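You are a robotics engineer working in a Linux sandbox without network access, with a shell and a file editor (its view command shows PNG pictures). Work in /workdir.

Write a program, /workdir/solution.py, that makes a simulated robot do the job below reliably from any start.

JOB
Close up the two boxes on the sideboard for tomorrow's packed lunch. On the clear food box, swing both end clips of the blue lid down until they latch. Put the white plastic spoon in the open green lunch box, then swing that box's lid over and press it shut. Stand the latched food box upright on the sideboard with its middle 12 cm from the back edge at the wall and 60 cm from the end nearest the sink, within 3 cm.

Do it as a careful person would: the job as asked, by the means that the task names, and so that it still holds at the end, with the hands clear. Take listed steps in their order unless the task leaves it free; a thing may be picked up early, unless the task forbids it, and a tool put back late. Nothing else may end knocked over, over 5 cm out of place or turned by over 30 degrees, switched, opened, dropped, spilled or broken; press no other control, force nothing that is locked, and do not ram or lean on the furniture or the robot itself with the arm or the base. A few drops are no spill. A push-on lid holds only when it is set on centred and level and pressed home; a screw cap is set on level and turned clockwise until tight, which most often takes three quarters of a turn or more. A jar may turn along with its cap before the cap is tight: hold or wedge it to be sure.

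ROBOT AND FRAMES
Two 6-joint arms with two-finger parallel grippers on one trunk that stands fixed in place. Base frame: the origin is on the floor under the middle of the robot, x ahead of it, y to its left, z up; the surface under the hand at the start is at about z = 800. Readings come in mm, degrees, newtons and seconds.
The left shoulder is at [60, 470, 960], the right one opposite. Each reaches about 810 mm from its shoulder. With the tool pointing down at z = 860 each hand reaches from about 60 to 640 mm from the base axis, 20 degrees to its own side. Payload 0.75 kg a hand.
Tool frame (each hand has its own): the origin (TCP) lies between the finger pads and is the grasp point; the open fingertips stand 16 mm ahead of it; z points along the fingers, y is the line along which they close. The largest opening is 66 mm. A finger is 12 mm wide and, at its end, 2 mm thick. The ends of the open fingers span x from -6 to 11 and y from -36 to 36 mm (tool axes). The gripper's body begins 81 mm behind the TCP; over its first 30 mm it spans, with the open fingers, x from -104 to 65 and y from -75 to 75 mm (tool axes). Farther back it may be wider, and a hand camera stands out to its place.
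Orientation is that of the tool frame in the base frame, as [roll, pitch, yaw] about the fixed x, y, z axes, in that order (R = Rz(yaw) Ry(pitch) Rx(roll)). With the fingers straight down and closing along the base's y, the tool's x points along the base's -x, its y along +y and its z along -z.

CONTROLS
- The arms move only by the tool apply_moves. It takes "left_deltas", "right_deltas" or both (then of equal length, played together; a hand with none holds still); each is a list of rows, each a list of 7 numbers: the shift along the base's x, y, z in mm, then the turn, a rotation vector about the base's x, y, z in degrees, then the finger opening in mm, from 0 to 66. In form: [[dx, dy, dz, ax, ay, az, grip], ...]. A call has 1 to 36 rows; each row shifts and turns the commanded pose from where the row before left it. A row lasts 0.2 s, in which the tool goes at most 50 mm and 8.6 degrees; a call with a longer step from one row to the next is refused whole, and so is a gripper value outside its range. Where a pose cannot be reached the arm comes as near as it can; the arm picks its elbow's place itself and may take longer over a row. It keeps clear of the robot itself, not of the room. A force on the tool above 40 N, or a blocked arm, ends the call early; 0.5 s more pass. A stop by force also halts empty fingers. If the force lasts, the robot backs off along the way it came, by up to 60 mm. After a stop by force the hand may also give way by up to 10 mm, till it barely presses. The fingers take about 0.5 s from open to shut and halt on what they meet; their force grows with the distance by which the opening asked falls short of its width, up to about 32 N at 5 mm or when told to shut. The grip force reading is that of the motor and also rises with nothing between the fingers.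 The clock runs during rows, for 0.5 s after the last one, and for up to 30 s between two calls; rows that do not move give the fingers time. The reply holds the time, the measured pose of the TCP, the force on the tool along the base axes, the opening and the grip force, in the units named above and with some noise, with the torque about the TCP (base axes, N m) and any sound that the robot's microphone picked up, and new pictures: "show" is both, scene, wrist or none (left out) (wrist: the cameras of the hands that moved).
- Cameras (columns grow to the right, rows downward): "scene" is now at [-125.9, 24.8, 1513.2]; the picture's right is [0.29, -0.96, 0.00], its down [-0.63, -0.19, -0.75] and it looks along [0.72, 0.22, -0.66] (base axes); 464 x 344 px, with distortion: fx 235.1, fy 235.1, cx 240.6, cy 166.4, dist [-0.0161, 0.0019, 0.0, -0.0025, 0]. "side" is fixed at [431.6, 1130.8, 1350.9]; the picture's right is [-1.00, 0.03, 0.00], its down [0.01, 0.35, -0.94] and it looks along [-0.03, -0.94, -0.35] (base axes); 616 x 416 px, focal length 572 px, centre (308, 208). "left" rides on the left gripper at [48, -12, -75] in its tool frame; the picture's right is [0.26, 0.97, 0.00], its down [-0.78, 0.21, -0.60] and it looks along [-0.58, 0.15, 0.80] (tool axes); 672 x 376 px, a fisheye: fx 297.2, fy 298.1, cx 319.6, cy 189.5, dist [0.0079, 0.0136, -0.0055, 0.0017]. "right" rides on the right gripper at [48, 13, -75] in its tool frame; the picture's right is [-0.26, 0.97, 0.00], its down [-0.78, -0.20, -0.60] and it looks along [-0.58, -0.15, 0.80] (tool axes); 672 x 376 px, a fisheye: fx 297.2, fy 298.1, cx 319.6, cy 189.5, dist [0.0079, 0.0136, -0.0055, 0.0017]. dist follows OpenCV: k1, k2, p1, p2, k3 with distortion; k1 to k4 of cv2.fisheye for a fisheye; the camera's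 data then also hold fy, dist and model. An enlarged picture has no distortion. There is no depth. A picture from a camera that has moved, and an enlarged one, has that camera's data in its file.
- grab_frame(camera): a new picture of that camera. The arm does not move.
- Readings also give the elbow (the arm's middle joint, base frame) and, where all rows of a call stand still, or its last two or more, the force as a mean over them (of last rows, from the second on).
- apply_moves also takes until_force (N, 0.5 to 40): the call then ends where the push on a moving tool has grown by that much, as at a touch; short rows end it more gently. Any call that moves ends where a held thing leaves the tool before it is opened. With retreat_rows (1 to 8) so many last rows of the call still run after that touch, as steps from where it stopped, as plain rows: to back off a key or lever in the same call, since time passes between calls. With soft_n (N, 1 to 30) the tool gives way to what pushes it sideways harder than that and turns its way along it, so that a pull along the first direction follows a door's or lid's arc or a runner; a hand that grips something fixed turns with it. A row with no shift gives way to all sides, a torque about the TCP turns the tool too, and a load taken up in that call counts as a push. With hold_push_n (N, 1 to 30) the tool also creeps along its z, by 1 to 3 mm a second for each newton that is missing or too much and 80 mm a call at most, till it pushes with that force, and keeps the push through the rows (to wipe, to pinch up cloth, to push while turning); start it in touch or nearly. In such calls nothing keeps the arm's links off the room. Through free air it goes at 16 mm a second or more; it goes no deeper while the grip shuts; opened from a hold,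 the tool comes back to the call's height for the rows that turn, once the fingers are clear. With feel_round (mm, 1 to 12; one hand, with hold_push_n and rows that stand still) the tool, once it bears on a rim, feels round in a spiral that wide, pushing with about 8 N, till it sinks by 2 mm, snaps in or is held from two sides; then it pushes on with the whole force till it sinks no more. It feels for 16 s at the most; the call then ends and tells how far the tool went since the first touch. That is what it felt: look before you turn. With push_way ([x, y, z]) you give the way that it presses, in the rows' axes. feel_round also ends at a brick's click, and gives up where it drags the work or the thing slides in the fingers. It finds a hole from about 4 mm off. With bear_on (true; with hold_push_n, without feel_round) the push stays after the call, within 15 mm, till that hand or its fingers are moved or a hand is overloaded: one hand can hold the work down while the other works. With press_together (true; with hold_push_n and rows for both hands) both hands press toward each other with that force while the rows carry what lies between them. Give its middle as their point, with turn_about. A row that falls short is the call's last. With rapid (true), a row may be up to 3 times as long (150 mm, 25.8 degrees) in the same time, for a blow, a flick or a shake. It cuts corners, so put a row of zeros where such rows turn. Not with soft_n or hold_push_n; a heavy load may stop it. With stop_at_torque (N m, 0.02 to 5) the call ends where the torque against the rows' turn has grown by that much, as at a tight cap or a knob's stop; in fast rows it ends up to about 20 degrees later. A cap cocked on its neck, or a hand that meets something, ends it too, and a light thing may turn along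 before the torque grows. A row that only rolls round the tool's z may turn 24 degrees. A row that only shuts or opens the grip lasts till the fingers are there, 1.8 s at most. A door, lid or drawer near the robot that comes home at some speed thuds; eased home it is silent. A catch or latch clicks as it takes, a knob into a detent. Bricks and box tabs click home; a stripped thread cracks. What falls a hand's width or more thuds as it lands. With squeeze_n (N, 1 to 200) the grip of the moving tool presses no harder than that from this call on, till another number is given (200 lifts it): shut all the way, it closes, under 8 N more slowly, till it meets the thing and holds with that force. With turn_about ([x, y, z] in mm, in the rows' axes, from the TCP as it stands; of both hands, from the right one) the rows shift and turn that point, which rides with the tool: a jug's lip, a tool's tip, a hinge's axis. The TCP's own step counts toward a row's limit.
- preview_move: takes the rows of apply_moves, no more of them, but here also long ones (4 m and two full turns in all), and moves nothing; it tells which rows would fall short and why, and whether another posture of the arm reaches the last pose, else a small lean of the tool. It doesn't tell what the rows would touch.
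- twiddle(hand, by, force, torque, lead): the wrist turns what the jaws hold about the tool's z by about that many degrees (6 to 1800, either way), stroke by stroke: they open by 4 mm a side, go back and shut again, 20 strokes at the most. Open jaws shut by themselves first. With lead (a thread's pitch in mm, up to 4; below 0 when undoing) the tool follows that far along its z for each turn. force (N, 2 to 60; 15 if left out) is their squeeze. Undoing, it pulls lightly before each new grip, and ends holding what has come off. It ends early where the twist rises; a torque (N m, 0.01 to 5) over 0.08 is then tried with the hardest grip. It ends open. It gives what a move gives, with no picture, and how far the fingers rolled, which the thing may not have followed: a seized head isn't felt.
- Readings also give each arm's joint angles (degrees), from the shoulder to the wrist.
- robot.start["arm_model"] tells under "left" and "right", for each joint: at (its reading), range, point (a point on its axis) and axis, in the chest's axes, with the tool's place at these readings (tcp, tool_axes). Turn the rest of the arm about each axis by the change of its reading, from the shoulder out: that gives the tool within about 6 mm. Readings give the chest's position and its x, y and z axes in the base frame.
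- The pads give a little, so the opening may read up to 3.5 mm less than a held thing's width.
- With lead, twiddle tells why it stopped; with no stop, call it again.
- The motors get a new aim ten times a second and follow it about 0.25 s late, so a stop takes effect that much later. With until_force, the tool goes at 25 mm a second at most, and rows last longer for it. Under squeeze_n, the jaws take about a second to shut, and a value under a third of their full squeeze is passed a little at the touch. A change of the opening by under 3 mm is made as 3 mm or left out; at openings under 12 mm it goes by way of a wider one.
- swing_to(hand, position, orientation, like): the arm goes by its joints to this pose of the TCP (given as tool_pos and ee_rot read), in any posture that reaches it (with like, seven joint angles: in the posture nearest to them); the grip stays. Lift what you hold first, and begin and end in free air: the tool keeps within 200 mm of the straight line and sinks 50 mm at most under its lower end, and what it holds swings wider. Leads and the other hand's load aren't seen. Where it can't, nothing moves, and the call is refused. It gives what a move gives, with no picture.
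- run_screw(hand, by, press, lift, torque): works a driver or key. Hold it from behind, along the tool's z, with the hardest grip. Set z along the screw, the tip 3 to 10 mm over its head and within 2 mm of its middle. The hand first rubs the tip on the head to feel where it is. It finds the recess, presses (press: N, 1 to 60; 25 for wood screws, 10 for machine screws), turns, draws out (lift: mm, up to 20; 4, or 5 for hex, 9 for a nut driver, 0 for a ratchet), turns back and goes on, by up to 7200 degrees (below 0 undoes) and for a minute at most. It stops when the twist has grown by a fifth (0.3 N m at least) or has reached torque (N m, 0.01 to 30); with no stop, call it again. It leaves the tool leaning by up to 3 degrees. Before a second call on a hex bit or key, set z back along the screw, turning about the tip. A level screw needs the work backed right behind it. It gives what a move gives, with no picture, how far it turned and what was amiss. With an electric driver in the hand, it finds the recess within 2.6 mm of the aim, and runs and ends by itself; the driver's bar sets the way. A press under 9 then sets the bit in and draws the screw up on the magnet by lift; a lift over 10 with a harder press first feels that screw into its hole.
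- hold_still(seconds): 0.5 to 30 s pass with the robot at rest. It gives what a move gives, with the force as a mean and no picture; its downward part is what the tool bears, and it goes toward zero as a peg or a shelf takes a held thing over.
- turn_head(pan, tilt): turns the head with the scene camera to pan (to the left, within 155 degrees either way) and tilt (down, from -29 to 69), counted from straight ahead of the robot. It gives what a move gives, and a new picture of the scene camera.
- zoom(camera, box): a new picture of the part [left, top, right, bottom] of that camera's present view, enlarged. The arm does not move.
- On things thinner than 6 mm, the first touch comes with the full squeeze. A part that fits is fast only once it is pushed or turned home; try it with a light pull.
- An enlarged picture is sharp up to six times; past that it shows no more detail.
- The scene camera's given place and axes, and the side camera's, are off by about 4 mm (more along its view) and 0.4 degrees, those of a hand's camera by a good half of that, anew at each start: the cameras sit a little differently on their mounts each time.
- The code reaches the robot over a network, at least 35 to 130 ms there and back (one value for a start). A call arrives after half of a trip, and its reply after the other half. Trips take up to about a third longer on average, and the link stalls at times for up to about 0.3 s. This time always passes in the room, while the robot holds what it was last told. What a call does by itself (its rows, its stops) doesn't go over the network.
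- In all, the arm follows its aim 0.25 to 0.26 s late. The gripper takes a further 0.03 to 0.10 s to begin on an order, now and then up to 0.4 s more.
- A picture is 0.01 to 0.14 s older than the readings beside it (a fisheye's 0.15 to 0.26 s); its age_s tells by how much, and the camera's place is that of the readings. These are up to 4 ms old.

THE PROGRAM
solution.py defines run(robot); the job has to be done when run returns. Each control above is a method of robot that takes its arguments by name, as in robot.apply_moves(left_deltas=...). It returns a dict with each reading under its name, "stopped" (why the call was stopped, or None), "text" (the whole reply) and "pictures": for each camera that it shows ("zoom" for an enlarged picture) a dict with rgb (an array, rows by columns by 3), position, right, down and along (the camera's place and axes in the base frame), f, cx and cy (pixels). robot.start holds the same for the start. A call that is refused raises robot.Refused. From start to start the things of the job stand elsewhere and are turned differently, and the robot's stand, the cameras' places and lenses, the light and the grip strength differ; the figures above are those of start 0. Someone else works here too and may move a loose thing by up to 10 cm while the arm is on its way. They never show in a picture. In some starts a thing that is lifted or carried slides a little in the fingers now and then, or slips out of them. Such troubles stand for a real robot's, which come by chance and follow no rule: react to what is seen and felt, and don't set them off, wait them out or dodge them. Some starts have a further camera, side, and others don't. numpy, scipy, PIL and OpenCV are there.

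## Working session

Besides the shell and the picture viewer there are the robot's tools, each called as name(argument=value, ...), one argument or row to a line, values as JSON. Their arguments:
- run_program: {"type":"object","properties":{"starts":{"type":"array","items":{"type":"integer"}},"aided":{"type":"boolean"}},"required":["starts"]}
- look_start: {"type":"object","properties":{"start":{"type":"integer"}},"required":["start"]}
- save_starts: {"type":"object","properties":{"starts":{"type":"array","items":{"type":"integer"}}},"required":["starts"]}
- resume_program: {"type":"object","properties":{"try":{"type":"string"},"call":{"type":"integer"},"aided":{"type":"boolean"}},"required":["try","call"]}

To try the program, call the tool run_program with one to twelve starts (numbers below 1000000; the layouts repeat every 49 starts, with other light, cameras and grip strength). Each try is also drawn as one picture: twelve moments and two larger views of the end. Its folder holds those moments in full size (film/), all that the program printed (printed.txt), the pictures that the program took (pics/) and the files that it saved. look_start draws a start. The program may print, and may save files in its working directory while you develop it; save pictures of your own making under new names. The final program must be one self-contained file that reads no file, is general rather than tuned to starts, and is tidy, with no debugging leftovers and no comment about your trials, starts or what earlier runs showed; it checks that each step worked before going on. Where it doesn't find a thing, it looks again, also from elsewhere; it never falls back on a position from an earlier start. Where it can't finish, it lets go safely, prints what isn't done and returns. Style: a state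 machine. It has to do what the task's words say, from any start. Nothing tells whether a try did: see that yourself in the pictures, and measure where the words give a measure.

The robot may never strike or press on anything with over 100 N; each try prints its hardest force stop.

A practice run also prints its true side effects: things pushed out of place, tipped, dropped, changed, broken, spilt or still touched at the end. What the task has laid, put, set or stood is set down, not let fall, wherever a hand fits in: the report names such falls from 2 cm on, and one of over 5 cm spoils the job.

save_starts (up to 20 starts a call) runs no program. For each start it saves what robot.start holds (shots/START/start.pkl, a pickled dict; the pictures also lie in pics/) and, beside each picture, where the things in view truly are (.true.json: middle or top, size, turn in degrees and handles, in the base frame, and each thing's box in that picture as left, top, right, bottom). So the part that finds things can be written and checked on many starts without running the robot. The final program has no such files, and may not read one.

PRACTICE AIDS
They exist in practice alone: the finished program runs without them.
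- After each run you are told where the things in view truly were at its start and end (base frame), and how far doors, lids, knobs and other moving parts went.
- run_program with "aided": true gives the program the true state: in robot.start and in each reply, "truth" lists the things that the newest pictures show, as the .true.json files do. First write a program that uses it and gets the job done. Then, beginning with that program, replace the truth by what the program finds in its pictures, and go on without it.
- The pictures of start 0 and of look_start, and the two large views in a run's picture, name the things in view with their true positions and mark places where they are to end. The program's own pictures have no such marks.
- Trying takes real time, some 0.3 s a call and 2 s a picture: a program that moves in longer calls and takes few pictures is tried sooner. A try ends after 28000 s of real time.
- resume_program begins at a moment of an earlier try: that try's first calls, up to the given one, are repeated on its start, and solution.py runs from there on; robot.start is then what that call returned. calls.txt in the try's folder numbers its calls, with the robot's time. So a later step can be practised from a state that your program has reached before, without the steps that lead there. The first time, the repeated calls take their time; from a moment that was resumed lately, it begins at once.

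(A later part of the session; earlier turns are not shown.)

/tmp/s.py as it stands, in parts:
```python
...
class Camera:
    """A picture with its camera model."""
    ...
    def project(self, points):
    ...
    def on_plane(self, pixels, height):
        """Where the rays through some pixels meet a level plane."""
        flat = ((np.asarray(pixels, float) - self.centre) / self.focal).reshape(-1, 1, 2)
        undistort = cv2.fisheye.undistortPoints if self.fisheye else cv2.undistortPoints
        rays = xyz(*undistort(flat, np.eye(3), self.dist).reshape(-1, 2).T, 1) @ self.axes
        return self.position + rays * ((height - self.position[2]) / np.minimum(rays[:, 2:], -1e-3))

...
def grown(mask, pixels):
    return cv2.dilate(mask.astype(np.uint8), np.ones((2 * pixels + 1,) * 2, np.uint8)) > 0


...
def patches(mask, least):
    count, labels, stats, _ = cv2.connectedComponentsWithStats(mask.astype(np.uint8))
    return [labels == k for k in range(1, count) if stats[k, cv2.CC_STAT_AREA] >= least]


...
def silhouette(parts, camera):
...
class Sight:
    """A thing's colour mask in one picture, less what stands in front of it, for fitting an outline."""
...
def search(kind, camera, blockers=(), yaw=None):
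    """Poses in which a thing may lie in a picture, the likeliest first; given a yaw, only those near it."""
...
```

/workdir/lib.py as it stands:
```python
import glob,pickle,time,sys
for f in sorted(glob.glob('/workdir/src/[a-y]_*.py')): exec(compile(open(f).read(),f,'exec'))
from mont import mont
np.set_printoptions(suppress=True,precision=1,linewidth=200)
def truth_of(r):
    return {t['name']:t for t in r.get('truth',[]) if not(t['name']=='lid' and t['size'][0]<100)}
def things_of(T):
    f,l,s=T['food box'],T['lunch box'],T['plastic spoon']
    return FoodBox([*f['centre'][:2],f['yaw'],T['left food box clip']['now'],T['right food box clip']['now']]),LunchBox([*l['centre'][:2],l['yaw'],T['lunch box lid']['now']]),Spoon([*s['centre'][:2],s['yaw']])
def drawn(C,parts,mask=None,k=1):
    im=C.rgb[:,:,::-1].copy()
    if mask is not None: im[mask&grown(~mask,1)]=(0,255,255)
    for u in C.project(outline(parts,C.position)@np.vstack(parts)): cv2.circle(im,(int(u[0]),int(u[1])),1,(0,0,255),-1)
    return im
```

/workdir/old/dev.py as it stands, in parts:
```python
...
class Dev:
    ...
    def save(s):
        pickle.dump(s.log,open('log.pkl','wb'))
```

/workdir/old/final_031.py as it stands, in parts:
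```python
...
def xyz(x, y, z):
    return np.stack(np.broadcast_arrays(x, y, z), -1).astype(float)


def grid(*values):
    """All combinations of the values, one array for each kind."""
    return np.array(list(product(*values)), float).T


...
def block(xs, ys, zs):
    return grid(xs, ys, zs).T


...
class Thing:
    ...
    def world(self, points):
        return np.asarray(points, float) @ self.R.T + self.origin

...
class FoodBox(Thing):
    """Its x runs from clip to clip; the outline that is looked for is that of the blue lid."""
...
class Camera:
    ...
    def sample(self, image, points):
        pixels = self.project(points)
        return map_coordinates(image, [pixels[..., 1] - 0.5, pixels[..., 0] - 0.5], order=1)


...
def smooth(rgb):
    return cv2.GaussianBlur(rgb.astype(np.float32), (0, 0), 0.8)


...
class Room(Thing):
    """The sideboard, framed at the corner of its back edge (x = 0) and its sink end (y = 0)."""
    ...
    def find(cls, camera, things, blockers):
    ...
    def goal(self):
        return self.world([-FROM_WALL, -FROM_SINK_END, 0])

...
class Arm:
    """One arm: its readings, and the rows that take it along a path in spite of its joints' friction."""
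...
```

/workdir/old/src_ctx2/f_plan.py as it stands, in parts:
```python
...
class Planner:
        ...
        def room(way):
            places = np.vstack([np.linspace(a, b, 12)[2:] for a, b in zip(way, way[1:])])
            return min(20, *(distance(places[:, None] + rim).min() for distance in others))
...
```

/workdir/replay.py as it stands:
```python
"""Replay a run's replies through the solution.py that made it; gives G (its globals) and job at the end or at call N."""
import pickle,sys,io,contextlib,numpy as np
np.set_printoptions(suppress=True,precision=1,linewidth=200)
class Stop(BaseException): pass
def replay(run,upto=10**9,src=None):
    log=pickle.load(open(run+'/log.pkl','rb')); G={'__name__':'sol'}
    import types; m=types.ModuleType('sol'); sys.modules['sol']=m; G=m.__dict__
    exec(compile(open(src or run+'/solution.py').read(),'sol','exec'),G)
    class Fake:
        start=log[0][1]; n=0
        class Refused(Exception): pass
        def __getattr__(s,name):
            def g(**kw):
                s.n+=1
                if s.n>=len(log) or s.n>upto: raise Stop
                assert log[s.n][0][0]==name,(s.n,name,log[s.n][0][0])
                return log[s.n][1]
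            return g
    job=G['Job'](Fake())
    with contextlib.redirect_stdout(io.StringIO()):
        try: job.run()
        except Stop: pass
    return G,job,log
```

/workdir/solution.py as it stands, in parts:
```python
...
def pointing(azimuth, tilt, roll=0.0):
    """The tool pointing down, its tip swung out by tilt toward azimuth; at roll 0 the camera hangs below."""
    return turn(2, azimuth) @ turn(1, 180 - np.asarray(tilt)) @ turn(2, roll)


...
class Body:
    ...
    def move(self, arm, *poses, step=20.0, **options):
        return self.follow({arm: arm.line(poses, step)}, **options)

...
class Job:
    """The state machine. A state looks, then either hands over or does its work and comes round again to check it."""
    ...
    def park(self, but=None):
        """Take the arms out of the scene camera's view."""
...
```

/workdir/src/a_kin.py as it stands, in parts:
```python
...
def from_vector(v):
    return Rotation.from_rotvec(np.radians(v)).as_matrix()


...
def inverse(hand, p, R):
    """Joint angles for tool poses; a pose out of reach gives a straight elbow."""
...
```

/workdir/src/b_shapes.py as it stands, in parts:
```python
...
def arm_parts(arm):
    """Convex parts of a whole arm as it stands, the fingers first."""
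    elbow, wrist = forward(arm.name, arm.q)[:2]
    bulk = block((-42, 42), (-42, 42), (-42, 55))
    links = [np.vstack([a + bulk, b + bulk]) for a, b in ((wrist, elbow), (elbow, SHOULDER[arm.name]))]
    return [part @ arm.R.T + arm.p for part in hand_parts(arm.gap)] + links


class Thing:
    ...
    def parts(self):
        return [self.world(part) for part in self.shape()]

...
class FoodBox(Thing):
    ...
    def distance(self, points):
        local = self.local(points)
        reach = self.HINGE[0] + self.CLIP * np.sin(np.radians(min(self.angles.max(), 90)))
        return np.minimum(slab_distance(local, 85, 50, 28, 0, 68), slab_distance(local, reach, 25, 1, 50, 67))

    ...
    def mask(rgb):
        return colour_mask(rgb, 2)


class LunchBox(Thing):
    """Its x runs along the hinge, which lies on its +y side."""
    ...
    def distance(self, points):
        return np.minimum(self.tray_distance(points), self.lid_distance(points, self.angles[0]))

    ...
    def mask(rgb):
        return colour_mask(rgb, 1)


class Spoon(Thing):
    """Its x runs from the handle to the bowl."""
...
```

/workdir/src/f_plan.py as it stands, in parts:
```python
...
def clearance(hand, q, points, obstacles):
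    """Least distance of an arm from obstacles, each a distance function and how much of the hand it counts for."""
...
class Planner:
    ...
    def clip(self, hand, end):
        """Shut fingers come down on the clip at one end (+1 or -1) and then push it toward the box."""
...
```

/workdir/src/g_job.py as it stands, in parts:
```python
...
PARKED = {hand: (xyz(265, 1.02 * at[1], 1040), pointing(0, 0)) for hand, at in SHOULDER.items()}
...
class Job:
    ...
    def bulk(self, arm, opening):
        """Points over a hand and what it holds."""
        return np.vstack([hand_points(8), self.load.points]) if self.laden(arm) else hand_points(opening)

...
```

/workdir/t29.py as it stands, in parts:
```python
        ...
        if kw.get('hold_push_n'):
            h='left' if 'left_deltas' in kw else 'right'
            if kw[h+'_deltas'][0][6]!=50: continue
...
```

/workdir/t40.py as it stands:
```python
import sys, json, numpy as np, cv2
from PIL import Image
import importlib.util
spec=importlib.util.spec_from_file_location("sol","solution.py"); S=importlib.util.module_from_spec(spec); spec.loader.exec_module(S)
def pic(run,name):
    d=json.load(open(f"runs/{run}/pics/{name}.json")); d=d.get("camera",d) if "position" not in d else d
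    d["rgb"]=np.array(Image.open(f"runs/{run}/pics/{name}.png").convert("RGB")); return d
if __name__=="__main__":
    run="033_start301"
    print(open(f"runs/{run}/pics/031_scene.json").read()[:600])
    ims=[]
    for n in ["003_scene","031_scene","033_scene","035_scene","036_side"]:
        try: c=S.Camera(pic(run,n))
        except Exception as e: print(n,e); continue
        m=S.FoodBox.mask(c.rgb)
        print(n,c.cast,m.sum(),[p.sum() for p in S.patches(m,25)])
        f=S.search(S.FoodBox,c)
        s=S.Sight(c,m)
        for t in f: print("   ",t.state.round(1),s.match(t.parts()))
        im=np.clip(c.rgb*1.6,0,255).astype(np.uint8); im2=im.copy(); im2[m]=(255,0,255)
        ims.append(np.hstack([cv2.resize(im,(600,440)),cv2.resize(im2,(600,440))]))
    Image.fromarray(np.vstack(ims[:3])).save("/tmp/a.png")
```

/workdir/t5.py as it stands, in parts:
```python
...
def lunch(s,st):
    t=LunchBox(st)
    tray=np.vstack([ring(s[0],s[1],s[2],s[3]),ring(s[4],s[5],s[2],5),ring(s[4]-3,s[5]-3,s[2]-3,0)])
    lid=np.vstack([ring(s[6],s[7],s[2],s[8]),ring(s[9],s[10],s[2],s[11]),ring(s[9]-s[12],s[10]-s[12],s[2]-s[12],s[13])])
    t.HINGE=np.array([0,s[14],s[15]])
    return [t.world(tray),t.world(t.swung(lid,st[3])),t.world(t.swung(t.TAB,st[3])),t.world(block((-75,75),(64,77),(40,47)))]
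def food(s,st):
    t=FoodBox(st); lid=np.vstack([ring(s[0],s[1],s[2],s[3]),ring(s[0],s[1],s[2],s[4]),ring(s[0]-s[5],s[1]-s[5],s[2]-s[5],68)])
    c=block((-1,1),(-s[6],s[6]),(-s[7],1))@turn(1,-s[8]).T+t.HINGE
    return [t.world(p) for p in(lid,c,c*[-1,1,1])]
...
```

```bash
cd /workdir && sed -n 38,100p src/f_plan.py
```

```text
                                         (distance(links) - FOREARM_RADII).min(-1)) for distance, reach in obstacles])


def best_of(plans):
    return max((plan for plan in plans if plan), key=lambda plan: plan.score, default=None)


def azimuth(v):
    return np.degrees(np.arctan2(v[..., 1], v[..., 0]))


def tool_at(R, tool_point, *places):
    """TCP positions that bring a point of the tool to each of the places in turn."""
    return np.stack([place - turned(R, tool_point) for place in places], 1)


def lowest_tip(R):
    """The lower edge of the fingers' ends, in the tool frame."""
    return TIP - 6 * xyz(np.clip(4 * R[..., 2, 0], -1, 1), 0, 0)


class Planner:
    """Finds hand poses and ways among the things as they were last seen; leeway lets a hand come that much closer."""

    def __init__(self, room, food, lunch, spoon=None, setbacks=0, leeway=0):
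        self.room, self.food, self.lunch, self.spoon = room, food, lunch, spoon
        self.random, self.setbacks, self.leeway = np.random.default_rng(setbacks), setbacks, leeway

    def obstacles(self, food=WHOLE_HAND, lunch=WHOLE_HAND, top=WHOLE_HAND):
        every = [(self.room.distance, WHOLE_HAND), (over_top, top), (self.food.distance, food), (self.lunch.distance, lunch)]
        return [(distance, reach) for distance, reach in every if reach is not None]

    def choose(self, hand, p, R, cost, gap, obstacles, least=6.0, ample=22.0):
        """The best of many candidates, each a row of poses; obstacles has a list for each pose, or None."""
        R = np.broadcast_to(R if R.ndim == 4 else R[:, None], p.shape + (3,))
        q = inverse(hand, p, R)
        slack = joint_slack(q).min(1)
        merit = np.minimum(slack, 16) - cost
        points = hand_points(gap)
        corners = np.vstack([part[[0, 3, 5, 6]] for part in hand_parts(gap)])

        def best_among(batch, cloud, to_beat):
            free = np.full(len(batch), ample)
            for stage in reversed([k for k, some in enumerate(obstacles) if some]):
                if len(batch):
                    free = np.minimum(free, clearance(hand, q[batch, stage], cloud, obstacles[stage]))
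                keep = (free >= least - self.leeway) & (merit[batch] + free > to_beat)
                batch, free = batch[keep], free[keep]
            return sorted(zip(merit[batch] + free, free, batch), reverse=True)

        order, best = np.flatnonzero(slack > 2), (-np.inf, 0, None)
        order = order[np.argsort(-merit[order])]
        for first in range(0, len(order), 1500):
            if merit[order[first]] + ample <= best[0]:
                break
            hopeful = best_among(order[first:first + 1500], corners, best[0])
            for at in range(0, min(len(hopeful), 300), 30):
                batch = np.array([k for bound, _, k in hopeful[at:at + 30] if bound > best[0]], int)
                best = (best_among(batch, points, best[0]) or [best])[0]
        score, free, k = best
        return None if k is None else Plan(hand, list(zip(p[k], R[k])), score, free)

    def route(self, hand, start, goal, points, extra=(), laden=False):
```

```bash
cd /workdir && cat > t43.py <<'E'
from replay import *
run='runs/035_start356'
G,job,log=replay(run,54)
globals().update({k:v for k,v in G.items() if not k.startswith('__')})
print('lunch',job.lunch.state,'food',job.food.state,'room',job.room.state)
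arm=job.arms['left']; print('err',arm.error)
(n,kw),r=log[55]
rows=np.array(kw['left_deltas'])
G,job,log=replay(run,53)
# commanded poses of call 55
G2,job2,_=replay(run,54)
a=job2.arms['left']; p,R=a.told
pts=job2.bulk(a,0); 
T=LunchBox([651,72,154,105])
for row in rows:
    p=p+row[:3]; R=from_vector(row[3:6])@R
    q=inverse('left',p,R)
    cloud=pts@R.T+p
    d=job2.lunch.distance(cloud); k=d.argmin()
    print(p.round(),q.round(),'lunch %.0f'%clearance('left',q,pts,[(job2.lunch.distance,100)]),'true %.0f'%clearance('left',q,pts,[(T.distance,100)]),'at',pts[k].round(), cloud[k].round(),'room %.0f'%clearance('left',q,pts,[(job2.room.distance,100)]))
E
python3 t43.py
```

```text
lunch [645.   71.2 154.1 104.6] food [456.7 -86.2  90.4   2.3   0. ] room [791.4 445.3  -0.1]
err [-3.5  4.6 -4.9 -1.2  0.4  4.8]Traceback (most recent call last):
  File "/workdir/t43.py", line 9, in <module>
    G,job,log=replay(run,53)
              ~~~~~~^^^^^^^^
  File "/workdir/replay.py", line 6, in replay
    log=pickle.load(open(run+'/log.pkl','rb')); G={'__name__':'sol'}
                         ~~~^~~~~~~~~~~
TypeError: unsupported operand type(s) for +: 'function' and 'str'
```

```bash
cd /workdir && sed -i "s/^run=/RUN=/; s/replay(run,/replay(RUN,/g; /replay(RUN,53)/d" t43.py && python3 t43.py
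```

```text
lunch [645.   71.2 154.1 104.6] food [456.7 -86.2  90.4   2.3   0. ] room [791.4 445.3  -0.1]
err [-3.5  4.6 -4.9 -1.2  0.4  4.8]
[461.  57. 887.] [-52.  57.  44.  18.  74.  17.] lunch 19 true 25 at [-48.   6.  19.] [487.  15. 871.] room 1
[469.  65. 895.] [-50.  55.  45.  17.  73.  24.] lunch 14 true 20 at [-48.   6.  19.] [490.  21. 878.] room 16
[478.  63. 884.] [-49.  57.  43.  16.  71.  30.] lunch 10 true 16 at [-48.   6.  19.] [496.  17. 868.] room 18
[487.  62. 886.] [-48.  57.  43.  15.  70.  36.] lunch 6 true 12 at [-48.   6.  19.] [501.  15. 870.] room 30
[496.  62. 888.] [-47.  57.  42.  14.  69.  42.] lunch 4 true 8 at [-48.   6.  19.] [506.  14. 872.] room 44
[505.  62. 891.] [-46.  57.  42.  12.  67.  48.] lunch 1 true 5 at [-48.   6.  19.] [511.  13. 875.] room 58
[515.  62. 893.] [-45.  58.  41.  11.  66.  54.] lunch -1 true 2 at [-48.   6.  19.] [517.  12. 878.] room 74
[525.  62. 895.] [-44.  58.  40.   9.  65.  61.] lunch -1 true -1 at [-48.  -7.  17.] [510.  16. 878.] room 76
[535.  63. 898.] [-43.  58.  39.   7.  63.  67.] lunch -1 true 0 at [-53.  -4.  18.] [518.  12. 881.] room 79
[546.  63. 901.] [-41.  59.  38.   5.  62.  74.] lunch 4 true 1 at [-53.  -4.  18.] [524.  14. 884.] room 83
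[556.  63. 902.] [-40.  59.  37.   3.  60.  81.] lunch 8 true 5 at [-53.   2.  19.] [535.  13. 885.] room 83
[566.  64. 904.] [-39.  60.  36.   2.  59.  89.] lunch 13 true 10 at [-73.  23. -82.] [508.  14. 986.] room 84
[576.  64. 906.] [-38.  60.  35.   0.  57.  96.] lunch 13 true 15 at [-73.  23. -82.] [510.  20. 985.] room 87
[586.  66. 908.] [-37.  61.  34.  -1.  56. 103.] lunch 15 true 16 at [-91.  23. -82.] [500.  16. 982.] room 93
[596.  67. 909.] [-36.  61.  34.  -2.  54. 110.] lunch 13 true 17 at [-91.  23. -82.] [501.  24. 977.] room 99
[605.  68. 910.] [-36.  62.  33.  -3.  52. 118.] lunch 15 true 17 at [-91.  23. -82.] [503.  33. 972.] room 93
[615.  70. 911.] [-35.  62.  33.  -4.  50. 125.] lunch 20 true 21 at [-108.   23.  -82.] [491.  36. 961.] room 81
[624.  73. 912.] [-34.  63.  32.  -5.  48. 132.] lunch 26 true 28 at [-108.   23.  -82.] [495.  47. 953.] room 71
[636.  75. 904.] [-33.  63.  34.  -7.  43. 139.] lunch 26 true 24 at [-53.   2.  19.] [599.  49. 869.] room 60
[650.  77. 904.] [-32.  64.  35.  -9.  37. 146.] lunch 33 true 30 at [-53.   3.  17.] [614.  54. 867.] room 48
[664.  81. 904.] [-31.  65.  36. -10.  32. 153.] lunch 43 true 41 at [-108.   23.  -82.] [527.  78. 909.] room 38
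[664.  81. 904.] [-31.  65.  36. -10.  32. 153.] lunch 43 true 41 at [-108.   23.  -82.] [527.  78. 909.] room 38
[664.  81. 904.] [-31.  65.  36. -10.  32. 153.] lunch 43 true 41 at [-108.   23.  -82.] [527.  78. 909.] room 38
```

```bash
cd /workdir && cat > t44.py <<'E'
from t40 import *
np.set_printoptions(suppress=True,precision=2,linewidth=200)
class A: pass
bl=[]
for h,(p,R) in S.PARKED.items():
    a=A(); a.name=h; a.p=p; a.R=R; a.q=S.inverse(h,p,R); a.gap=66; bl+=S.arm_parts(a)
ims=[]
for run,tr in (("033_start301",[364,388,-2]),("033_start356",[451,92,118])):
    c=S.Camera(pic(run,"003_scene")); m=S.Spoon.mask(c.rgb); T=S.Spoon(tr)
    u,v=c.project(T.origin).astype(int)
    s=S.Sight(c,m,bl); sil=S.silhouette(T.parts(),c)
    print(run,c.focal,'sil',sil.sum(),'mask near',(m&S.grown(sil,3)).sum(),[p.sum() for p in S.patches(m&S.grown(sil,3),1)],'hidden',(s.hidden&sil).sum())
    im=np.clip(c.rgb*1.5,0,255).astype(np.uint8); im2=im.copy(); im2[m]=(255,0,255); im2[s.hidden]//=2
    ims.append(np.hstack([cv2.resize(i[v-30:v+30,u-40:u+40],None,fx=8,fy=8,interpolation=0) for i in(im,im2)]))
    print(S.search(S.Spoon,c,bl))
    for patch in S.patches(m & ~s.hidden, 25):
        if (patch&sil).any():
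            spots=c.on_plane(np.argwhere(patch)[:, ::-1] + 0.5, 806); print(patch.sum(),np.ptp(spots,axis=0))
Image.fromarray(np.vstack(ims)).save("/tmp/a.png")
E
python3 t44.py; cat ds.py | head -60
```

```text
033_start301 [188.3 188.4] sil 134 mask near 44 [np.int64(38), np.int64(6)] hidden 0
[]
38 [50.55 26.31  0.  ]
033_start356 [187.6 187.7] sil 119 mask near 70 [np.int64(29), np.int64(41)] hidden 0
[]
29 [28.45 75.53  0.  ]
41 [29.29 49.22  0.  ]
from lib import *
import os
def dataset(pats=('0',)):
    D=[]
    for run in sorted(sum([glob.glob('runs/'+a+'*') for a in pats],[])):
        if not os.path.exists(run+'/aligns.pkl') or run<'runs/013': continue
        seen=set()
        for a in pickle.load(open(run+'/aligns.pkl','rb')):
            key=(a['thing'][0],a['hand'],tuple((a['p']/12).round()))
            if key in seen: continue
            seen.add(key); a['run']=run[5:]; a['T']=globals()[a['thing'][0]](a['thing'][1]); a['C']=Camera(a['pic']); a['ok']=not np.allclose(a['start'],a['error']); D.append(a)
    return D
def model_of(a):
    parts=a['T'].parts()
    return lambda e:[(part-a['p']-e[:3])@from_vector(e[3:])+a['p'] for part in parts]
```

View /tmp/a.png

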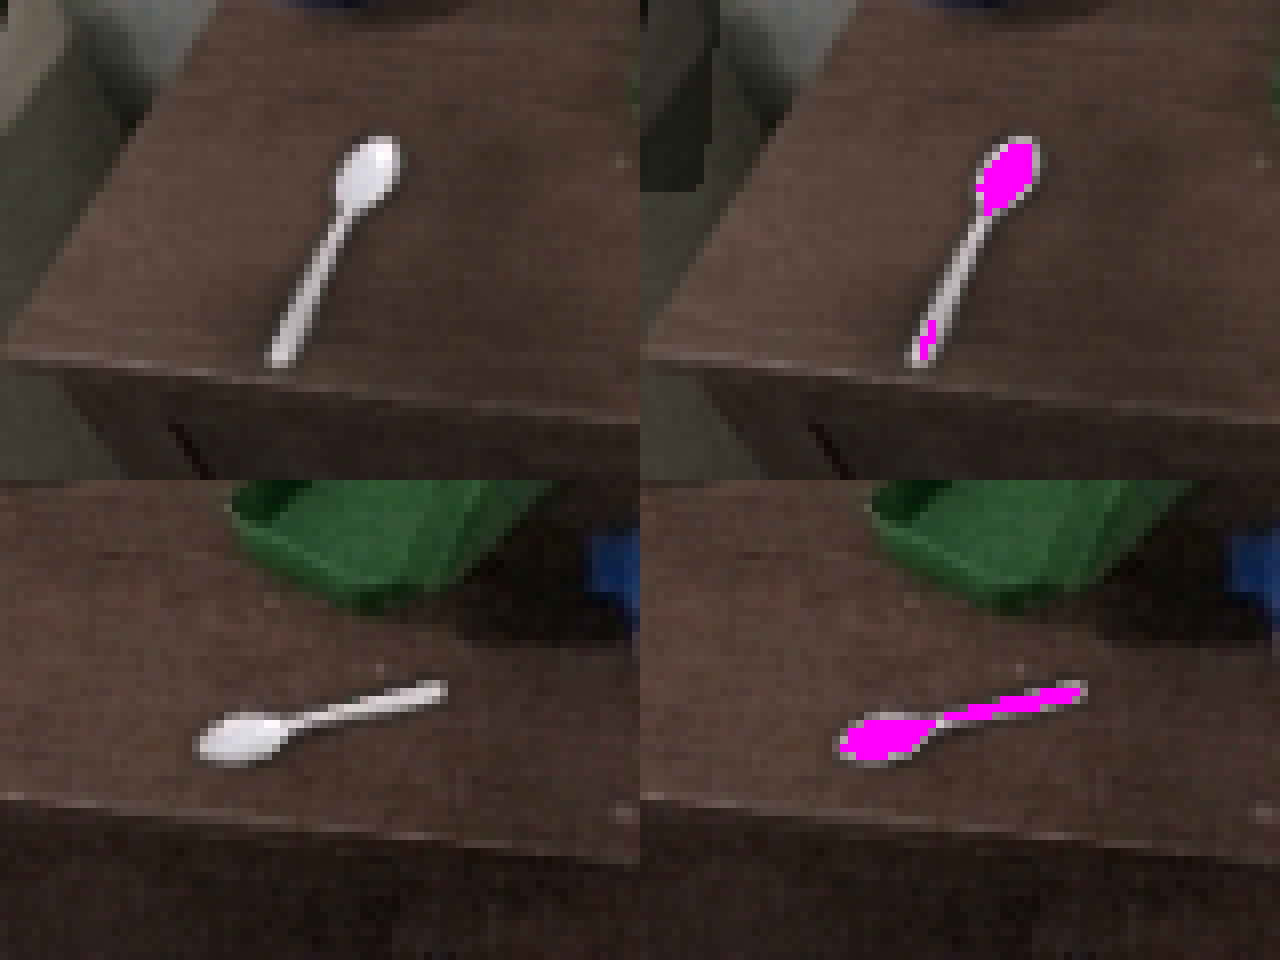

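```bash
cd /workdir && cat > t45.py <<'E'
"""Data set of whole scene views with truth: parked views from runs, start views from shots."""
import glob,pickle,json,os,numpy as np
from PIL import Image
lay={}
for d in glob.glob('shots/*'):
    s=int(d.split('/')[1]); T={}
    for f in glob.glob(d+'/pics/*.true.json'):
        j=json.load(open(f)); j=j if isinstance(j,list) else j.get('things',j.get('truth'))
        for t in j: T.setdefault(t['name'],t)
    for k in('food box','lunch box','plastic spoon'):
        if k in T: lay.setdefault(s%49,{}).setdefault(k,[*T[k]['centre'][:2],T[k]['yaw']])
print(len(lay),[k for k in range(49) if len(lay.get(k,{}))<3])
D=[]; seen=set()
for d in sorted(glob.glob('runs/*')):
    s=int(d.split('start')[1]) if 'start' in d and d.split('start')[1].isdigit() else None
    f=d+'/pics/003_scene.json'
    if s is None or d<'runs/014' or s in seen or not os.path.exists(f) or len(lay.get(s%49,{}))<3: continue
    p=json.load(open(f)); p['rgb']=np.array(Image.open(f[:-4]+'png').convert('RGB'))
    if abs(p['right'][0]-0.122)>0.01: continue
    seen.add(s); D.append(dict(start=s,kind='parked',pic=p,truth=lay[s%49],dir=d))
for d in sorted(glob.glob('shots/*')):
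    s=int(d.split('/')[1]); r=pickle.load(open(d+'/start.pkl','rb'))
    if len(lay[s%49])==3: D.append(dict(start=s,kind='start',pic=r['pictures']['scene'],truth=lay[s%49],reply={k:v for k,v in r.items() if k.startswith(('left_','right_'))},dir=d))
pickle.dump(D,open('/tmp/scenes.pkl','wb')); pickle.dump(lay,open('layouts.pkl','wb'))
print(sum(d['kind']=='parked' for d in D),len(D)); print(np.percentile([d['pic']['f'] for d in D],[0,5,25,50,75,95,100]))
E
python3 t45.py
```

```text
49 []
74 170
[184.9   186.835 197.625 213.15  231.475 248.775 253.2  ]
```

```bash
cd /workdir && cat > t46.py <<'E'
import pickle,sys,numpy as np,importlib.util,cv2
from PIL import Image
np.set_printoptions(suppress=True,precision=3,linewidth=200)
def load(path):
    spec=importlib.util.spec_from_file_location("sol",path); S=importlib.util.module_from_spec(spec); sys.modules['sol']=S; spec.loader.exec_module(S); return S
D=pickle.load(open('/tmp/scenes.pkl','rb'))
def prep(S,d):
    class A: pass
    bl=[]
    for h,(p,R) in S.PARKED.items():
        if 'reply' in d: a=S.Arm(h,d['reply'])
        else: a=A(); a.name=h; a.p=p; a.R=R; a.q=S.inverse(h,p,R); a.gap=66
        bl+=S.arm_parts(a)
    t=d['truth']; th=[S.FoodBox([*t['food box'],100,100]),S.LunchBox([*t['lunch box'],105]),S.Spoon(t['plastic spoon'])]
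    return S.Camera(d['pic']),th,bl,S.Room([t['food box'][0]+250,t['food box'][1]+620,0])
if __name__=='__main__':
    S=load('old/final_031.py'); out=[]
    for d in D:
        c,th,bl,room=prep(S,d); im=S.smooth(c.rgb); R,G,B=np.moveaxis(im,-1,0)
        free=~S.grown(S.silhouette(bl+[p for t in th for p in t.parts()],c),5)
        regs=dict(wood=room.world(S.block(range(-400,-200,10),range(-800,-20,10),(0,))),woodback=room.world(S.block(range(-60,-20,10),range(-700,-200,10),(0,))),
                  side=room.world(S.block(range(-380,-20,10),range(30,200,10),(0,))),wall=room.world(S.block(range(30,120,10),range(-700,-200,10),(0,))))
        row=[]
        for k in (0,0.4):
            f=((R-G)-k*(G-B))/(R+G+8); v={}
            for n,P in regs.items():
                ok=c.sample(free.astype(float),P)>0.99; v[n]=c.sample(f,P)[ok] if ok.sum()>10 else np.array([np.nan])
            w=np.median(v['wood']); g=np.median(f[f<w-0.04])
            row+=[w,g,*[(np.percentile(v[n],p)-g)/(w-g) for n,p in(('wood',5),('woodback',10),('side',90),('wall',90))]]
        out.append(row)
    out=np.array(out)
    print('wood grey | wood5 back10 side90 wall90')
    for p in(0,2,10,50,90,98,100): print(p,np.nanpercentile(out[:,:6],p,axis=0),np.nanpercentile(out[:,6:],p,axis=0))
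E
python3 t46.py
```

```text
wood grey | wood5 back10 side90 wall90
0 [ 0.117 -0.007  0.783  0.404  0.183 -0.055] [ 0.095 -0.008  0.7    0.105 -0.042 -0.139]
2 [ 0.12  -0.006  0.804  0.56   0.196 -0.036] [ 0.099 -0.005  0.753  0.328 -0.003 -0.115]
10 [ 0.123 -0.003  0.83   0.727  0.22   0.001] [ 0.101 -0.004  0.786  0.561  0.039 -0.084]
50 [ 0.128 -0.     0.859  0.873  0.259  0.038] [ 0.105 -0.001  0.836  0.78   0.098 -0.028]
90 [0.132 0.002 0.885 0.937 0.309 0.084] [0.108 0.002 0.872 0.879 0.174 0.025]
98 [0.136 0.005 0.896 0.96  0.337 0.119] [0.112 0.005 0.886 0.908 0.223 0.074]
100 [0.141 0.009 0.902 0.979 0.359 0.141] [0.115 0.007 0.895 0.938 0.233 0.085]
```

```bash
cd /workdir && cat > t47.py <<'E'
from t46 import *
import json,glob
S=load('old/final_031.py')
def mk(k,thr):
    def wood_mask(camera, things):
        R,G,B=np.moveaxis(S.smooth(camera.rgb),-1,0)
        redness=(R-G-k*(G-B))/(R+G+8)
        around=S.xyz(*S.grid(range(-150,151,15),range(-150,151,15)),0)
        samples=np.array([camera.sample(redness,t.origin+around) for t in things])
        wood=np.median(samples[samples!=0])
        return redness>thr*wood+(1-thr)*np.median(redness[redness<wood-0.04])
    return wood_mask
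P=[]
for d in D:
    c,th,bl,room=prep(S,d); z=None
    if d['kind']=='parked':
        for f in sorted(glob.glob(d['dir']+'/pics/00[5-8]_zoom.json')):
            p=json.load(open(f))
            if p['f']<2.6*d['pic']['f'] and abs(p['cx']-232)<200:
                p['rgb']=np.array(Image.open(f[:-4]+'png').convert('RGB')); z=S.Camera(p,c.cast)
    P.append((d,c,z,th,bl,room))
print(sum(p[2] is not None for p in P))
if __name__=='__main__':
  for k,thr in((0,.4),(0.2,.45),(0.3,.4),(0.3,.45),(0.3,.5),(0.4,.4)):
    S.wood_mask=mk(k,thr); E={'parked':[],'start':[],'zoom':[]}; bad=[]
    for d,c,z,th,bl,room in P:
        for kind,cam in((d['kind'],c),('zoom',z)):
            if cam is None: continue
            r=S.Room.find(cam,th[:2],bl)
            e=np.r_[(r.goal()-room.goal())[:2],r.yaw] if r else np.full(3,np.nan)
            E[kind].append(e)
            if not np.abs(e[:2]).max()<25: bad.append((d['start'],kind,None if r is None else e.round().tolist()))
    print(k,thr,*['%s med %s sd %s'%(n,np.nanmedian(v,0).round(1),(1.48*np.nanmedian(np.abs(v-np.nanmedian(v,0)),0)).round(1)) for n,v in E.items()],'\n   ',bad)
E
time python3 t47.py
```

```text
73
0 0.4 parked med [2.  3.8 0.1] sd [8.  8.6 0.6] start med [ 0.3  3.2 -0.3] sd [6.9 7.8 0.9] zoom med [ 1.6 -0.3  0. ] sd [8.  6.1 0.4] 
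    [(111, 'parked', None), (112, 'parked', [403.0, 448.0, 0.0]), (112, 'zoom', None), (108, 'parked', [5.0, 361.0, 1.0]), (209, 'parked', None), (203, 'parked', [2.0, 349.0, 0.0]), (206, 'parked', [3.0, 359.0, 1.0]), (206, 'zoom', None), (208, 'parked', None), (214, 'parked', [353.0, 348.0, 0.0]), (214, 'zoom', None), (216, 'parked', [-1.0, 352.0, 1.0]), (232, 'parked', None), (301, 'parked', [-7.0, 348.0, -0.0]), (312, 'parked', [353.0, 348.0, 0.0]), (312, 'zoom', [353.0, 348.0, 0.0]), (323, 'parked', None), (356, 'parked', None), (0, 'start', None), (1, 'start', None), (10, 'start', None), (1000, 'start', None), (1004, 'start', None), (1007, 'start', None), (1009, 'start', None), (1010, 'start', None), (1011, 'start', None), (1012, 'start', None), (1015, 'start', None), (1016, 'start', None), (1018, 'start', None), (1020, 'start', None), (1024, 'start', None), (1025, 'start', None), (1026, 'start', None), (1028, 'start', None), (1029, 'start', [-111.0, -0.0, -0.0]), (1030, 'start', None), (1033, 'start', None), (1035, 'start', None), (1036, 'start', None), (1039, 'start', None), (1040, 'start', None), (1041, 'start', None), (1042, 'start', None), (1043, 'start', None), (1044, 'start', None), (1045, 'start', None), (1046, 'start', None), (1047, 'start', None), (1049, 'start', None), (1053, 'start', None), (1054, 'start', None), (1057, 'start', None), (1059, 'start', None), (11, 'start', None), (12, 'start', None), (13, 'start', [302.0, -521.0, -0.0]), (14, 'start', None), (18, 'start', None), (20, 'start', None), (21, 'start', None), (22, 'start', None), (27, 'start', None), (29, 'start', None), (3, 'start', None), (30, 'start', None), (301, 'start', None), (32, 'start', None), (33, 'start', None), (36, 'start', None), (38, 'start', None), (39, 'start', None), (4, 'start',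 None), (5, 'start', None), (7, 'start', None), (8, 'start', None)]
0.2 0.45 parked med [ 0.7  1.5 -0. ] sd [8.8 7.6 0.7] start med [-0.9  1.2 -0.1] sd [6.4 7.5 0.8] zoom med [ 0.5 -0.8  0. ] sd [7.9 6.9 0.4] 
    [(111, 'parked', None), (112, 'parked', [403.0, 437.0, 0.0]), (214, 'parked', [353.0, 348.0, -0.0]), (77, 'parked', [-25.0, -4.0, -0.0]), (301, 'parked', [-10.0, 346.0, -1.0]), (312, 'parked', [353.0, 348.0, 0.0]), (312, 'zoom', [353.0, 348.0, 0.0]), (0, 'start', None), (1, 'start', None), (10, 'start', None), (1000, 'start', None), (1004, 'start', None), (1005, 'start', None), (1007, 'start', None), (1009, 'start', None), (1010, 'start', None), (1011, 'start', None), (1012, 'start', None), (1015, 'start', None), (1016, 'start', None), (1024, 'start', None), (1025, 'start', None), (1026, 'start', None), (1028, 'start', None), (1029, 'start', [-111.0, -3.0, -1.0]), (1030, 'start', None), (1033, 'start', None), (1035, 'start', None), (1036, 'start', None), (1039, 'start', None), (1040, 'start', None), (1041, 'start', None), (1042, 'start', None), (1043, 'start', None), (1044, 'start', None), (1045, 'start', None), (1046, 'start', None), (1047, 'start', None), (1049, 'start', None), (1053, 'start', None), (1054, 'start', None), (1057, 'start', None), (1059, 'start', None), (11, 'start', None), (12, 'start', None), (13, 'start', [302.0, -517.0, -0.0]), (14, 'start', None), (17, 'start', None), (18, 'start', None), (20, 'start', None), (21, 'start', None), (22, 'start', None), (27, 'start', None), (29, 'start', None), (3, 'start', None), (301, 'start', None), (32, 'start', None), (33, 'start', None), (36, 'start', None), (39, 'start', None), (4, 'start', [306.0, -373.0, 0.0]), (5, 'start', None), (7, 'start', None), (8, 'start', None)]
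0.3 0.4 parked med [ 1.1  0.9 -0.1] sd [8.2 7.1 0.7] start med [-0.3  0.6 -0.2] sd [7.4 8.1 0.8] zoom med [ 1.1 -1.  -0. ] sd [7.6 6.7 0.4] 
    [(112, 'parked', None), (209, 'parked', [26.0, 8.0, 0.0]), (214, 'parked', [353.0, 348.0, -0.0]), (312, 'parked', [353.0, 348.0, 0.0]), (312, 'zoom', [353.0, 348.0, 0.0]), (0, 'start', None), (1, 'start', None), (10, 'start', None), (1000, 'start', None), (1004, 'start', None), (1005, 'start', None), (1007, 'start', None), (1009, 'start', None), (1010, 'start', None), (1011, 'start', None), (1012, 'start', None), (1014, 'start', None), (1015, 'start', None), (1016, 'start', None), (1024, 'start', None), (1025, 'start', None), (1026, 'start', None), (1028, 'start', None), (1029, 'start', [-109.0, -3.0, -1.0]), (1030, 'start', None), (1033, 'start', None), (1035, 'start', None), (1036, 'start', None), (1039, 'start', None), (1040, 'start', None), (1041, 'start', None), (1042, 'start', None), (1043, 'start', None), (1044, 'start', None), (1045, 'start', None), (1046, 'start', None), (1047, 'start', None), (1049, 'start', None), (1053, 'start', None), (1054, 'start', None), (1057, 'start', None), (1059, 'start', None), (11, 'start', None), (12, 'start', None), (13, 'start', [303.0, 448.0, 0.0]), (14, 'start', None), (17, 'start', None), (18, 'start', None), (20, 'start', None), (21, 'start', None), (22, 'start', None), (27, 'start', None), (29, 'start', None), (3, 'start', None), (32, 'start', None), (33, 'start', None), (36, 'start', None), (39, 'start', None), (4, 'start', [303.0, -382.0, -0.0]), (5, 'start', None), (7, 'start', None), (8, 'start', None)]
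0.3 0.45 parked med [ 0.3  0.4 -0.1] sd [8.8 7.  0.7] start med [-2.   0.4 -0.2] sd [6.  7.3 0.9] zoom med [ 0.3 -1.2 -0. ] sd [7.8 6.5 0.4] 
    [(112, 'parked', [404.0, -480.0, 0.0]), (214, 'parked', [353.0, 348.0, -0.0]), (77, 'parked', [-26.0, -1.0, 1.0]), (312, 'parked', [353.0, 348.0, 0.0]), (312, 'zoom', [353.0, 348.0, 0.0]), (0, 'start', None), (1, 'start', None), (10, 'start', None), (1000, 'start', None), (1004, 'start', None), (1005, 'start', None), (1007, 'start', None), (1009, 'start', None), (1010, 'start', None), (1011, 'start', None), (1012, 'start', None), (1015, 'start', None), (1016, 'start', None), (1024, 'start', None), (1025, 'start', None), (1026, 'start', None), (1028, 'start', None), (1029, 'start', [-110.0, -3.0, -1.0]), (1030, 'start', None), (1033, 'start', None), (1035, 'start', None), (1036, 'start', None), (1039, 'start', None), (1040, 'start', None), (1041, 'start', None), (1042, 'start', None), (1043, 'start', None), (1044, 'start', None), (1045, 'start', None), (1046, 'start', None), (1047, 'start', None), (1049, 'start', None), (1053, 'start', None), (1054, 'start', None), (1057, 'start', None), (1059, 'start', None), (11, 'start', None), (13, 'start', None), (14, 'start', None), (17, 'start', None), (18, 'start', None), (20, 'start', None), (21, 'start', None), (22, 'start', None), (27, 'start', None), (29, 'start', None), (3, 'start', None), (32, 'start', None), (33, 'start', None), (36, 'start', None), (39, 'start', None), (4, 'start', None), (5, 'start', None), (7, 'start', None), (8, 'start', None)]
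0.3 0.5 parked med [-1.1 -0.  -0.1] sd [8.  6.8 0.6] start med [-2.3 -0.7 -0.2] sd [7.3 8.1 0.8] zoom med [-0.  -1.4 -0. ] sd [7.7 6.8 0.4] 
    [(112, 'parked', [17.0, 450.0, 1.0]), (214, 'parked', [353.0, 348.0, -0.0]), (77, 'parked', [-27.0, -5.0, -0.0]), (77, 'zoom', [-25.0, -6.0, -0.0]), (312, 'parked', [353.0, 348.0, 0.0]), (312, 'zoom', [353.0, 348.0, 0.0]), (0, 'start', None), (1, 'start', None), (10, 'start', None), (1000, 'start', None), (1004, 'start', [-140.0, -6.0, -0.0]), (1007, 'start', None), (1009, 'start', None), (1010, 'start', None), (1011, 'start', None), (1012, 'start', None), (1015, 'start', None), (1016, 'start', None), (1024, 'start', None), (1025, 'start', None), (1026, 'start', None), (1028, 'start', None), (1029, 'start', [-111.0, -3.0, -1.0]), (1030, 'start', None), (1033, 'start', None), (1035, 'start', None), (1036, 'start', None), (1039, 'start', None), (1040, 'start', None), (1041, 'start', None), (1042, 'start', None), (1043, 'start', None), (1044, 'start', None), (1045, 'start', None), (1046, 'start', None), (1047, 'start', None), (1049, 'start', None), (1053, 'start', None), (1054, 'start', None), (1057, 'start', None), (1059, 'start', None), (11, 'start', None), (13, 'start', [302.0, -519.0, -0.0]), (14, 'start', None), (17, 'start', None), (18, 'start', None), (20, 'start', None), (21, 'start', None), (22, 'start', None), (27, 'start', None), (29, 'start', None), (3, 'start', None), (32, 'start', None), (33, 'start', None), (36, 'start', None), (39, 'start', None), (4, 'start', None), (5, 'start', None), (7, 'start', None), (8, 'start', None)]
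0.4 0.4 parked med [ 0.7  0.6 -0.3] sd [8.1 7.3 0.8] start med [-0.3 -0.9 -0.4] sd [6.4 7.9 0.9] zoom med [ 0.6 -1.2 -0.1] sd [7.7 6.7 0.4] 
    [(112, 'parked', [20.0, 444.0, -1.0]), (214, 'parked', [353.0, 348.0, -0.0]), (77, 'parked', [-25.0, -4.0, -0.0]), (312, 'parked', [353.0, 347.0, -0.0]), (312, 'zoom', None), (0, 'start', [2.0, 41.0, 11.0]), (1, 'start', None), (10, 'start', None), (1000, 'start', None), (1004, 'start', None), (1005, 'start', None), (1007, 'start', None), (1009, 'start', None), (1010, 'start', None), (1011, 'start', None), (1012, 'start', None), (1014, 'start', None), (1015, 'start', None), (1016, 'start', None), (1024, 'start', None), (1025, 'start', None), (1026, 'start', None), (1028, 'start', None), (1029, 'start', [-108.0, -3.0, -1.0]), (1030, 'start', None), (1033, 'start', None), (1035, 'start', None), (1036, 'start', None), (1039, 'start', None), (1040, 'start', None), (1041, 'start', None), (1042, 'start', None), (1043, 'start', None), (1044, 'start', None), (1045, 'start', None), (1046, 'start', None), (1047, 'start', None), (1049, 'start', None), (1053, 'start', None), (1054, 'start', None), (1057, 'start', None), (1059, 'start', None), (11, 'start', None), (13, 'start', [302.0, -522.0, -0.0]), (14, 'start', None), (17, 'start', None), (18, 'start', None), (20, 'start', None), (21, 'start', None), (22, 'start', None), (27, 'start', None), (29, 'start', None), (3, 'start', None), (32, 'start', None), (33, 'start', None), (35, 'start', None), (36, 'start', None), (39, 'start', None), (4, 'start', None), (5, 'start', None), (7, 'start', None), (8, 'start', None)]
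real	1m50.995s
user	1m33.003s
sys	0m19.286s
```

```bash
cd /workdir && cat > t48.py <<'E'
from t47 import *
def mk(k,thr,pc):
    def wood_mask(camera, things):
        R,G,B=np.moveaxis(S.smooth(camera.rgb),-1,0)
        redness=(R-G-k*(G-B))/(R+G+8)
        around=S.xyz(*S.grid(range(-150,151,15),range(-200,201,15)),0)
        samples=np.array([camera.sample(redness,t.origin+around) for t in things])
        wood=np.percentile(samples[samples!=0],pc)
        W.append(wood)
        return redness>thr*wood+(1-thr)*np.median(redness[redness<wood-0.04])
    return wood_mask
for k,thr,pc in((0,.4,80),(0,.45,80),(0.2,.4,80),(0.2,.45,80),(0.3,.4,80),(0.3,.45,80)):
    W=[]; S.wood_mask=mk(k,thr,pc); E={'parked':[],'start':[],'zoom':[]}; bad=[]; none=0
    for d,c,z,th,bl,room in P:
        for kind,cam in((d['kind'],c),('zoom',z)):
            if cam is None: continue
            r=S.Room.find(cam,th[:2],bl)
            e=np.r_[(r.goal()-room.goal())[:2],r.yaw] if r else np.full(3,np.nan)
            E[kind].append(e)
            if r is None and kind=='start': none+=1
            elif not np.abs(e[:2]).max()<25: bad.append((d['start'],kind,None if r is None else e.round().tolist()))
    print(k,thr,pc,np.percentile(W,[0,2,50,100]),none,*['%s med %s sd %s'%(n,np.nanmedian(v,0).round(1),(1.48*np.nanmedian(np.abs(v-np.nanmedian(v,0)),0)).round(1)) for n,v in E.items()],'\n   ',bad)
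    dz=np.array([a-b for a,b in zip(E['parked'][-70:],E['zoom'][-70:])]); print('    whole-zoom',np.nanpercentile(np.abs(dz),[50,95,100],axis=0).round(1).tolist())
E
time python3 t48.py
```

```text
73
0 0.4 80 [0.119 0.125 0.131 0.144] 49 parked med [-2.4 -0.2  0.1] sd [8.3 6.3 0.6] start med [-3.5  0.4  0.1] sd [8.3 7.3 0.7] zoom med [-0.3 -1.6  0. ] sd [8.  6.  0.4] 
    [(77, 'parked', [-26.0, -6.0, -0.0]), (1004, 'start', [-143.0, -7.0, 0.0]), (1029, 'start', [-113.0, -4.0, -0.0])]
    whole-zoom [[7.3, 5.9, 0.4], [23.6, 14.9, 1.4], [31.5, 19.3, 2.8]]
0 0.45 80 [0.119 0.125 0.131 0.144] 48 parked med [-3.7 -1.8  0.1] sd [8.7 6.5 0.6] start med [-4.5 -1.2 -0. ] sd [7.6 7.1 0.7] zoom med [-1.2 -2.   0. ] sd [8.2 6.3 0.4] 
    [(77, 'parked', [-29.0, -4.0, 0.0]), (77, 'zoom', [-25.0, -6.0, -0.0]), (1004, 'start', [-143.0, -8.0, -0.0]), (1029, 'start', [-114.0, -6.0, -0.0])]
    whole-zoom [[7.2, 5.6, 0.4], [23.3, 14.5, 1.8], [33.2, 20.3, 2.0]]
0.2 0.4 80 [0.11  0.114 0.12  0.129] 50 parked med [-3.7 -1.  -0.1] sd [8.5 6.4 0.6] start med [-4.8 -2.7 -0.3] sd [8.3 7.8 0.9] zoom med [-0.7 -1.9 -0. ] sd [8.  6.3 0.4] 
    [(77, 'parked', [-28.0, -7.0, -0.0]), (77, 'zoom', [-25.0, -6.0, -0.0]), (1004, 'start', [-142.0, -8.0, -0.0]), (1029, 'start', [-113.0, -6.0, -1.0])]
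    whole-zoom [[7.8, 5.8, 0.4], [23.1, 15.1, 1.4], [32.4, 20.6, 2.1]]
0.2 0.45 80 [0.11  0.114 0.12  0.129] 49 parked med [-5.  -2.9 -0.2] sd [8.3 6.3 0.5] start med [-5.4 -3.1 -0.3] sd [6.9 6.7 0.8] zoom med [-1.4 -2.4 -0. ] sd [8.  5.9 0.4] 
    [(77, 'parked', [-29.0, -8.0, -0.0]), (77, 'zoom', [-26.0, -6.0, -0.0]), (1029, 'start', [-114.0, -7.0, -0.0])]
    whole-zoom [[7.9, 5.8, 0.4], [22.9, 15.9, 1.4], [33.4, 20.8, 2.2]]
0.3 0.4 80 [0.104 0.108 0.114 0.124] 52 parked med [-4.3 -1.7 -0.2] sd [7.9 6.5 0.7] start med [-5.3 -3.5 -0.4] sd [8.4 7.5 0.9] zoom med [-0.8 -2.2 -0.1] sd [7.9 6.  0.4] 
    [(203, 'parked', [-124.0, -2.0, -0.0]), (77, 'parked', [-29.0, -6.0, -0.0]), (77, 'zoom', [-25.0, -6.0, -0.0]), (1029, 'start', [-113.0, -6.0, -1.0])]
    whole-zoom [[7.9, 5.6, 0.5], [24.8, 15.8, 1.4], [124.3, 21.1, 2.8]]
0.3 0.45 80 [0.104 0.108 0.114 0.124] 51 parked med [-5.3 -3.8 -0.2] sd [7.6 6.4 0.5] start med [-6.3 -4.6 -0.4] sd [6.8 6.6 0.7] zoom med [-1.7 -2.6 -0.1] sd [8.1 6.4 0.4] 
    [(77, 'parked', [-31.0, -8.0, -0.0]), (77, 'zoom', [-26.0, -7.0, -0.0]), (1029, 'start', [-113.0, -8.0, -1.0])]
    whole-zoom [[7.6, 5.5, 0.4], [23.5, 16.1, 1.3], [34.6, 20.2, 2.4]]
real	1m48.410s
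user	1m32.449s
sys	0m17.523s
```

```bash
cd /workdir && cat > t49.py <<'E'
import pickle,glob,numpy as np
np.set_printoptions(suppress=True,precision=1,linewidth=200)
M=[];W=[];ALL=[]
for f in sorted(glob.glob('runs/*/aligns.pkl')):
    if f<'runs/022': continue
    A=pickle.load(open(f,'rb')); e=np.array([a['error'] for a in A if not np.allclose(a['start'],a['error'])])
    if len(e)<4: continue
    M.append(e[:,:3].mean(0)); W.append(e[:,:3]-M[-1]); n=np.linalg.norm(e[:,:3],axis=1); ALL+=list(n)
    if n.max()>21: print(f[5:-11],len(A)-len(e),'mean',M[-1],'max',n.max().round(1),'rot',np.linalg.norm(e[:,3:],axis=1).max().round(1))
print(len(M),'mean',np.mean(M,0),'between',np.std(M,0),'within',np.vstack(W).std(0),np.percentile(ALL,[50,90,99,100]))
E
python3 t49.py
```

```text
025_start201 0 mean [-5.8  0.9 -0.2] max 22.9 rot 6.3
025_start209 0 mean [12.1  1.  -0.9] max 26.3 rot 7.4
030_start234 1 mean [11.9  5.   0.4] max 26.8 rot 7.0
032_start77 2 mean [-13.7   5.2  -0.7] max 29.9 rot 8.2
035_start356 0 mean [-5.4  1.1  0.4] max 23.7 rot 5.8
54 mean [ 1.2  0.3 -1.2] between [5.5 4.8 1.7] within [3.9 3.9 3.9] [ 8.8 14.7 22.  29.9]
```

```bash
cd /workdir && cat src/[a-y]_*.py > /tmp/base.py && cat /tmp/base.py - > solution.py <<'E'

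def run(robot):
    import sys
    sys.stdout=open('out.txt','w',buffering=1)
    np.set_printoptions(suppress=True,precision=0,linewidth=200)
    job=Job(robot); job.park(); body=job.body; arm=job.arms['left']
    R=pointing(-20,25)
    far,near=(xyz(672,245,960),R),(xyz(500,305,960),R)
    print(inverse('left',*far),inverse('left',*near))
    body.move(arm,near)
    for step,lead in((32,1),(15,1),(6,1),(15,0),(32,1),(15,1)):
        for pose in(far,near):
            for k in range(6):
                p0=arm.p
                ok=body.move(arm,pose,step=step,lead=lead)
                print(step,lead,'far' if pose is far else 'near',ok,arm.p,'elbow %.0f'%arm.q[2],arm.force,'gone %.0f'%np.linalg.norm(arm.p-p0))
                if ok: break
E
python3 -c "
import solution as S
R=S.pointing(-20,25); print(S.inverse('left',S.xyz(672,245,960),R),S.inverse('left',S.xyz(500,305,960),R))"
```

```text
[-20.21342755  61.97108184  20.89329899   0.0947673   72.13579431
  -0.22250224] [-20.67776855  20.07520414  90.67284774   0.41045486  44.25421842
  -0.90826301]
```

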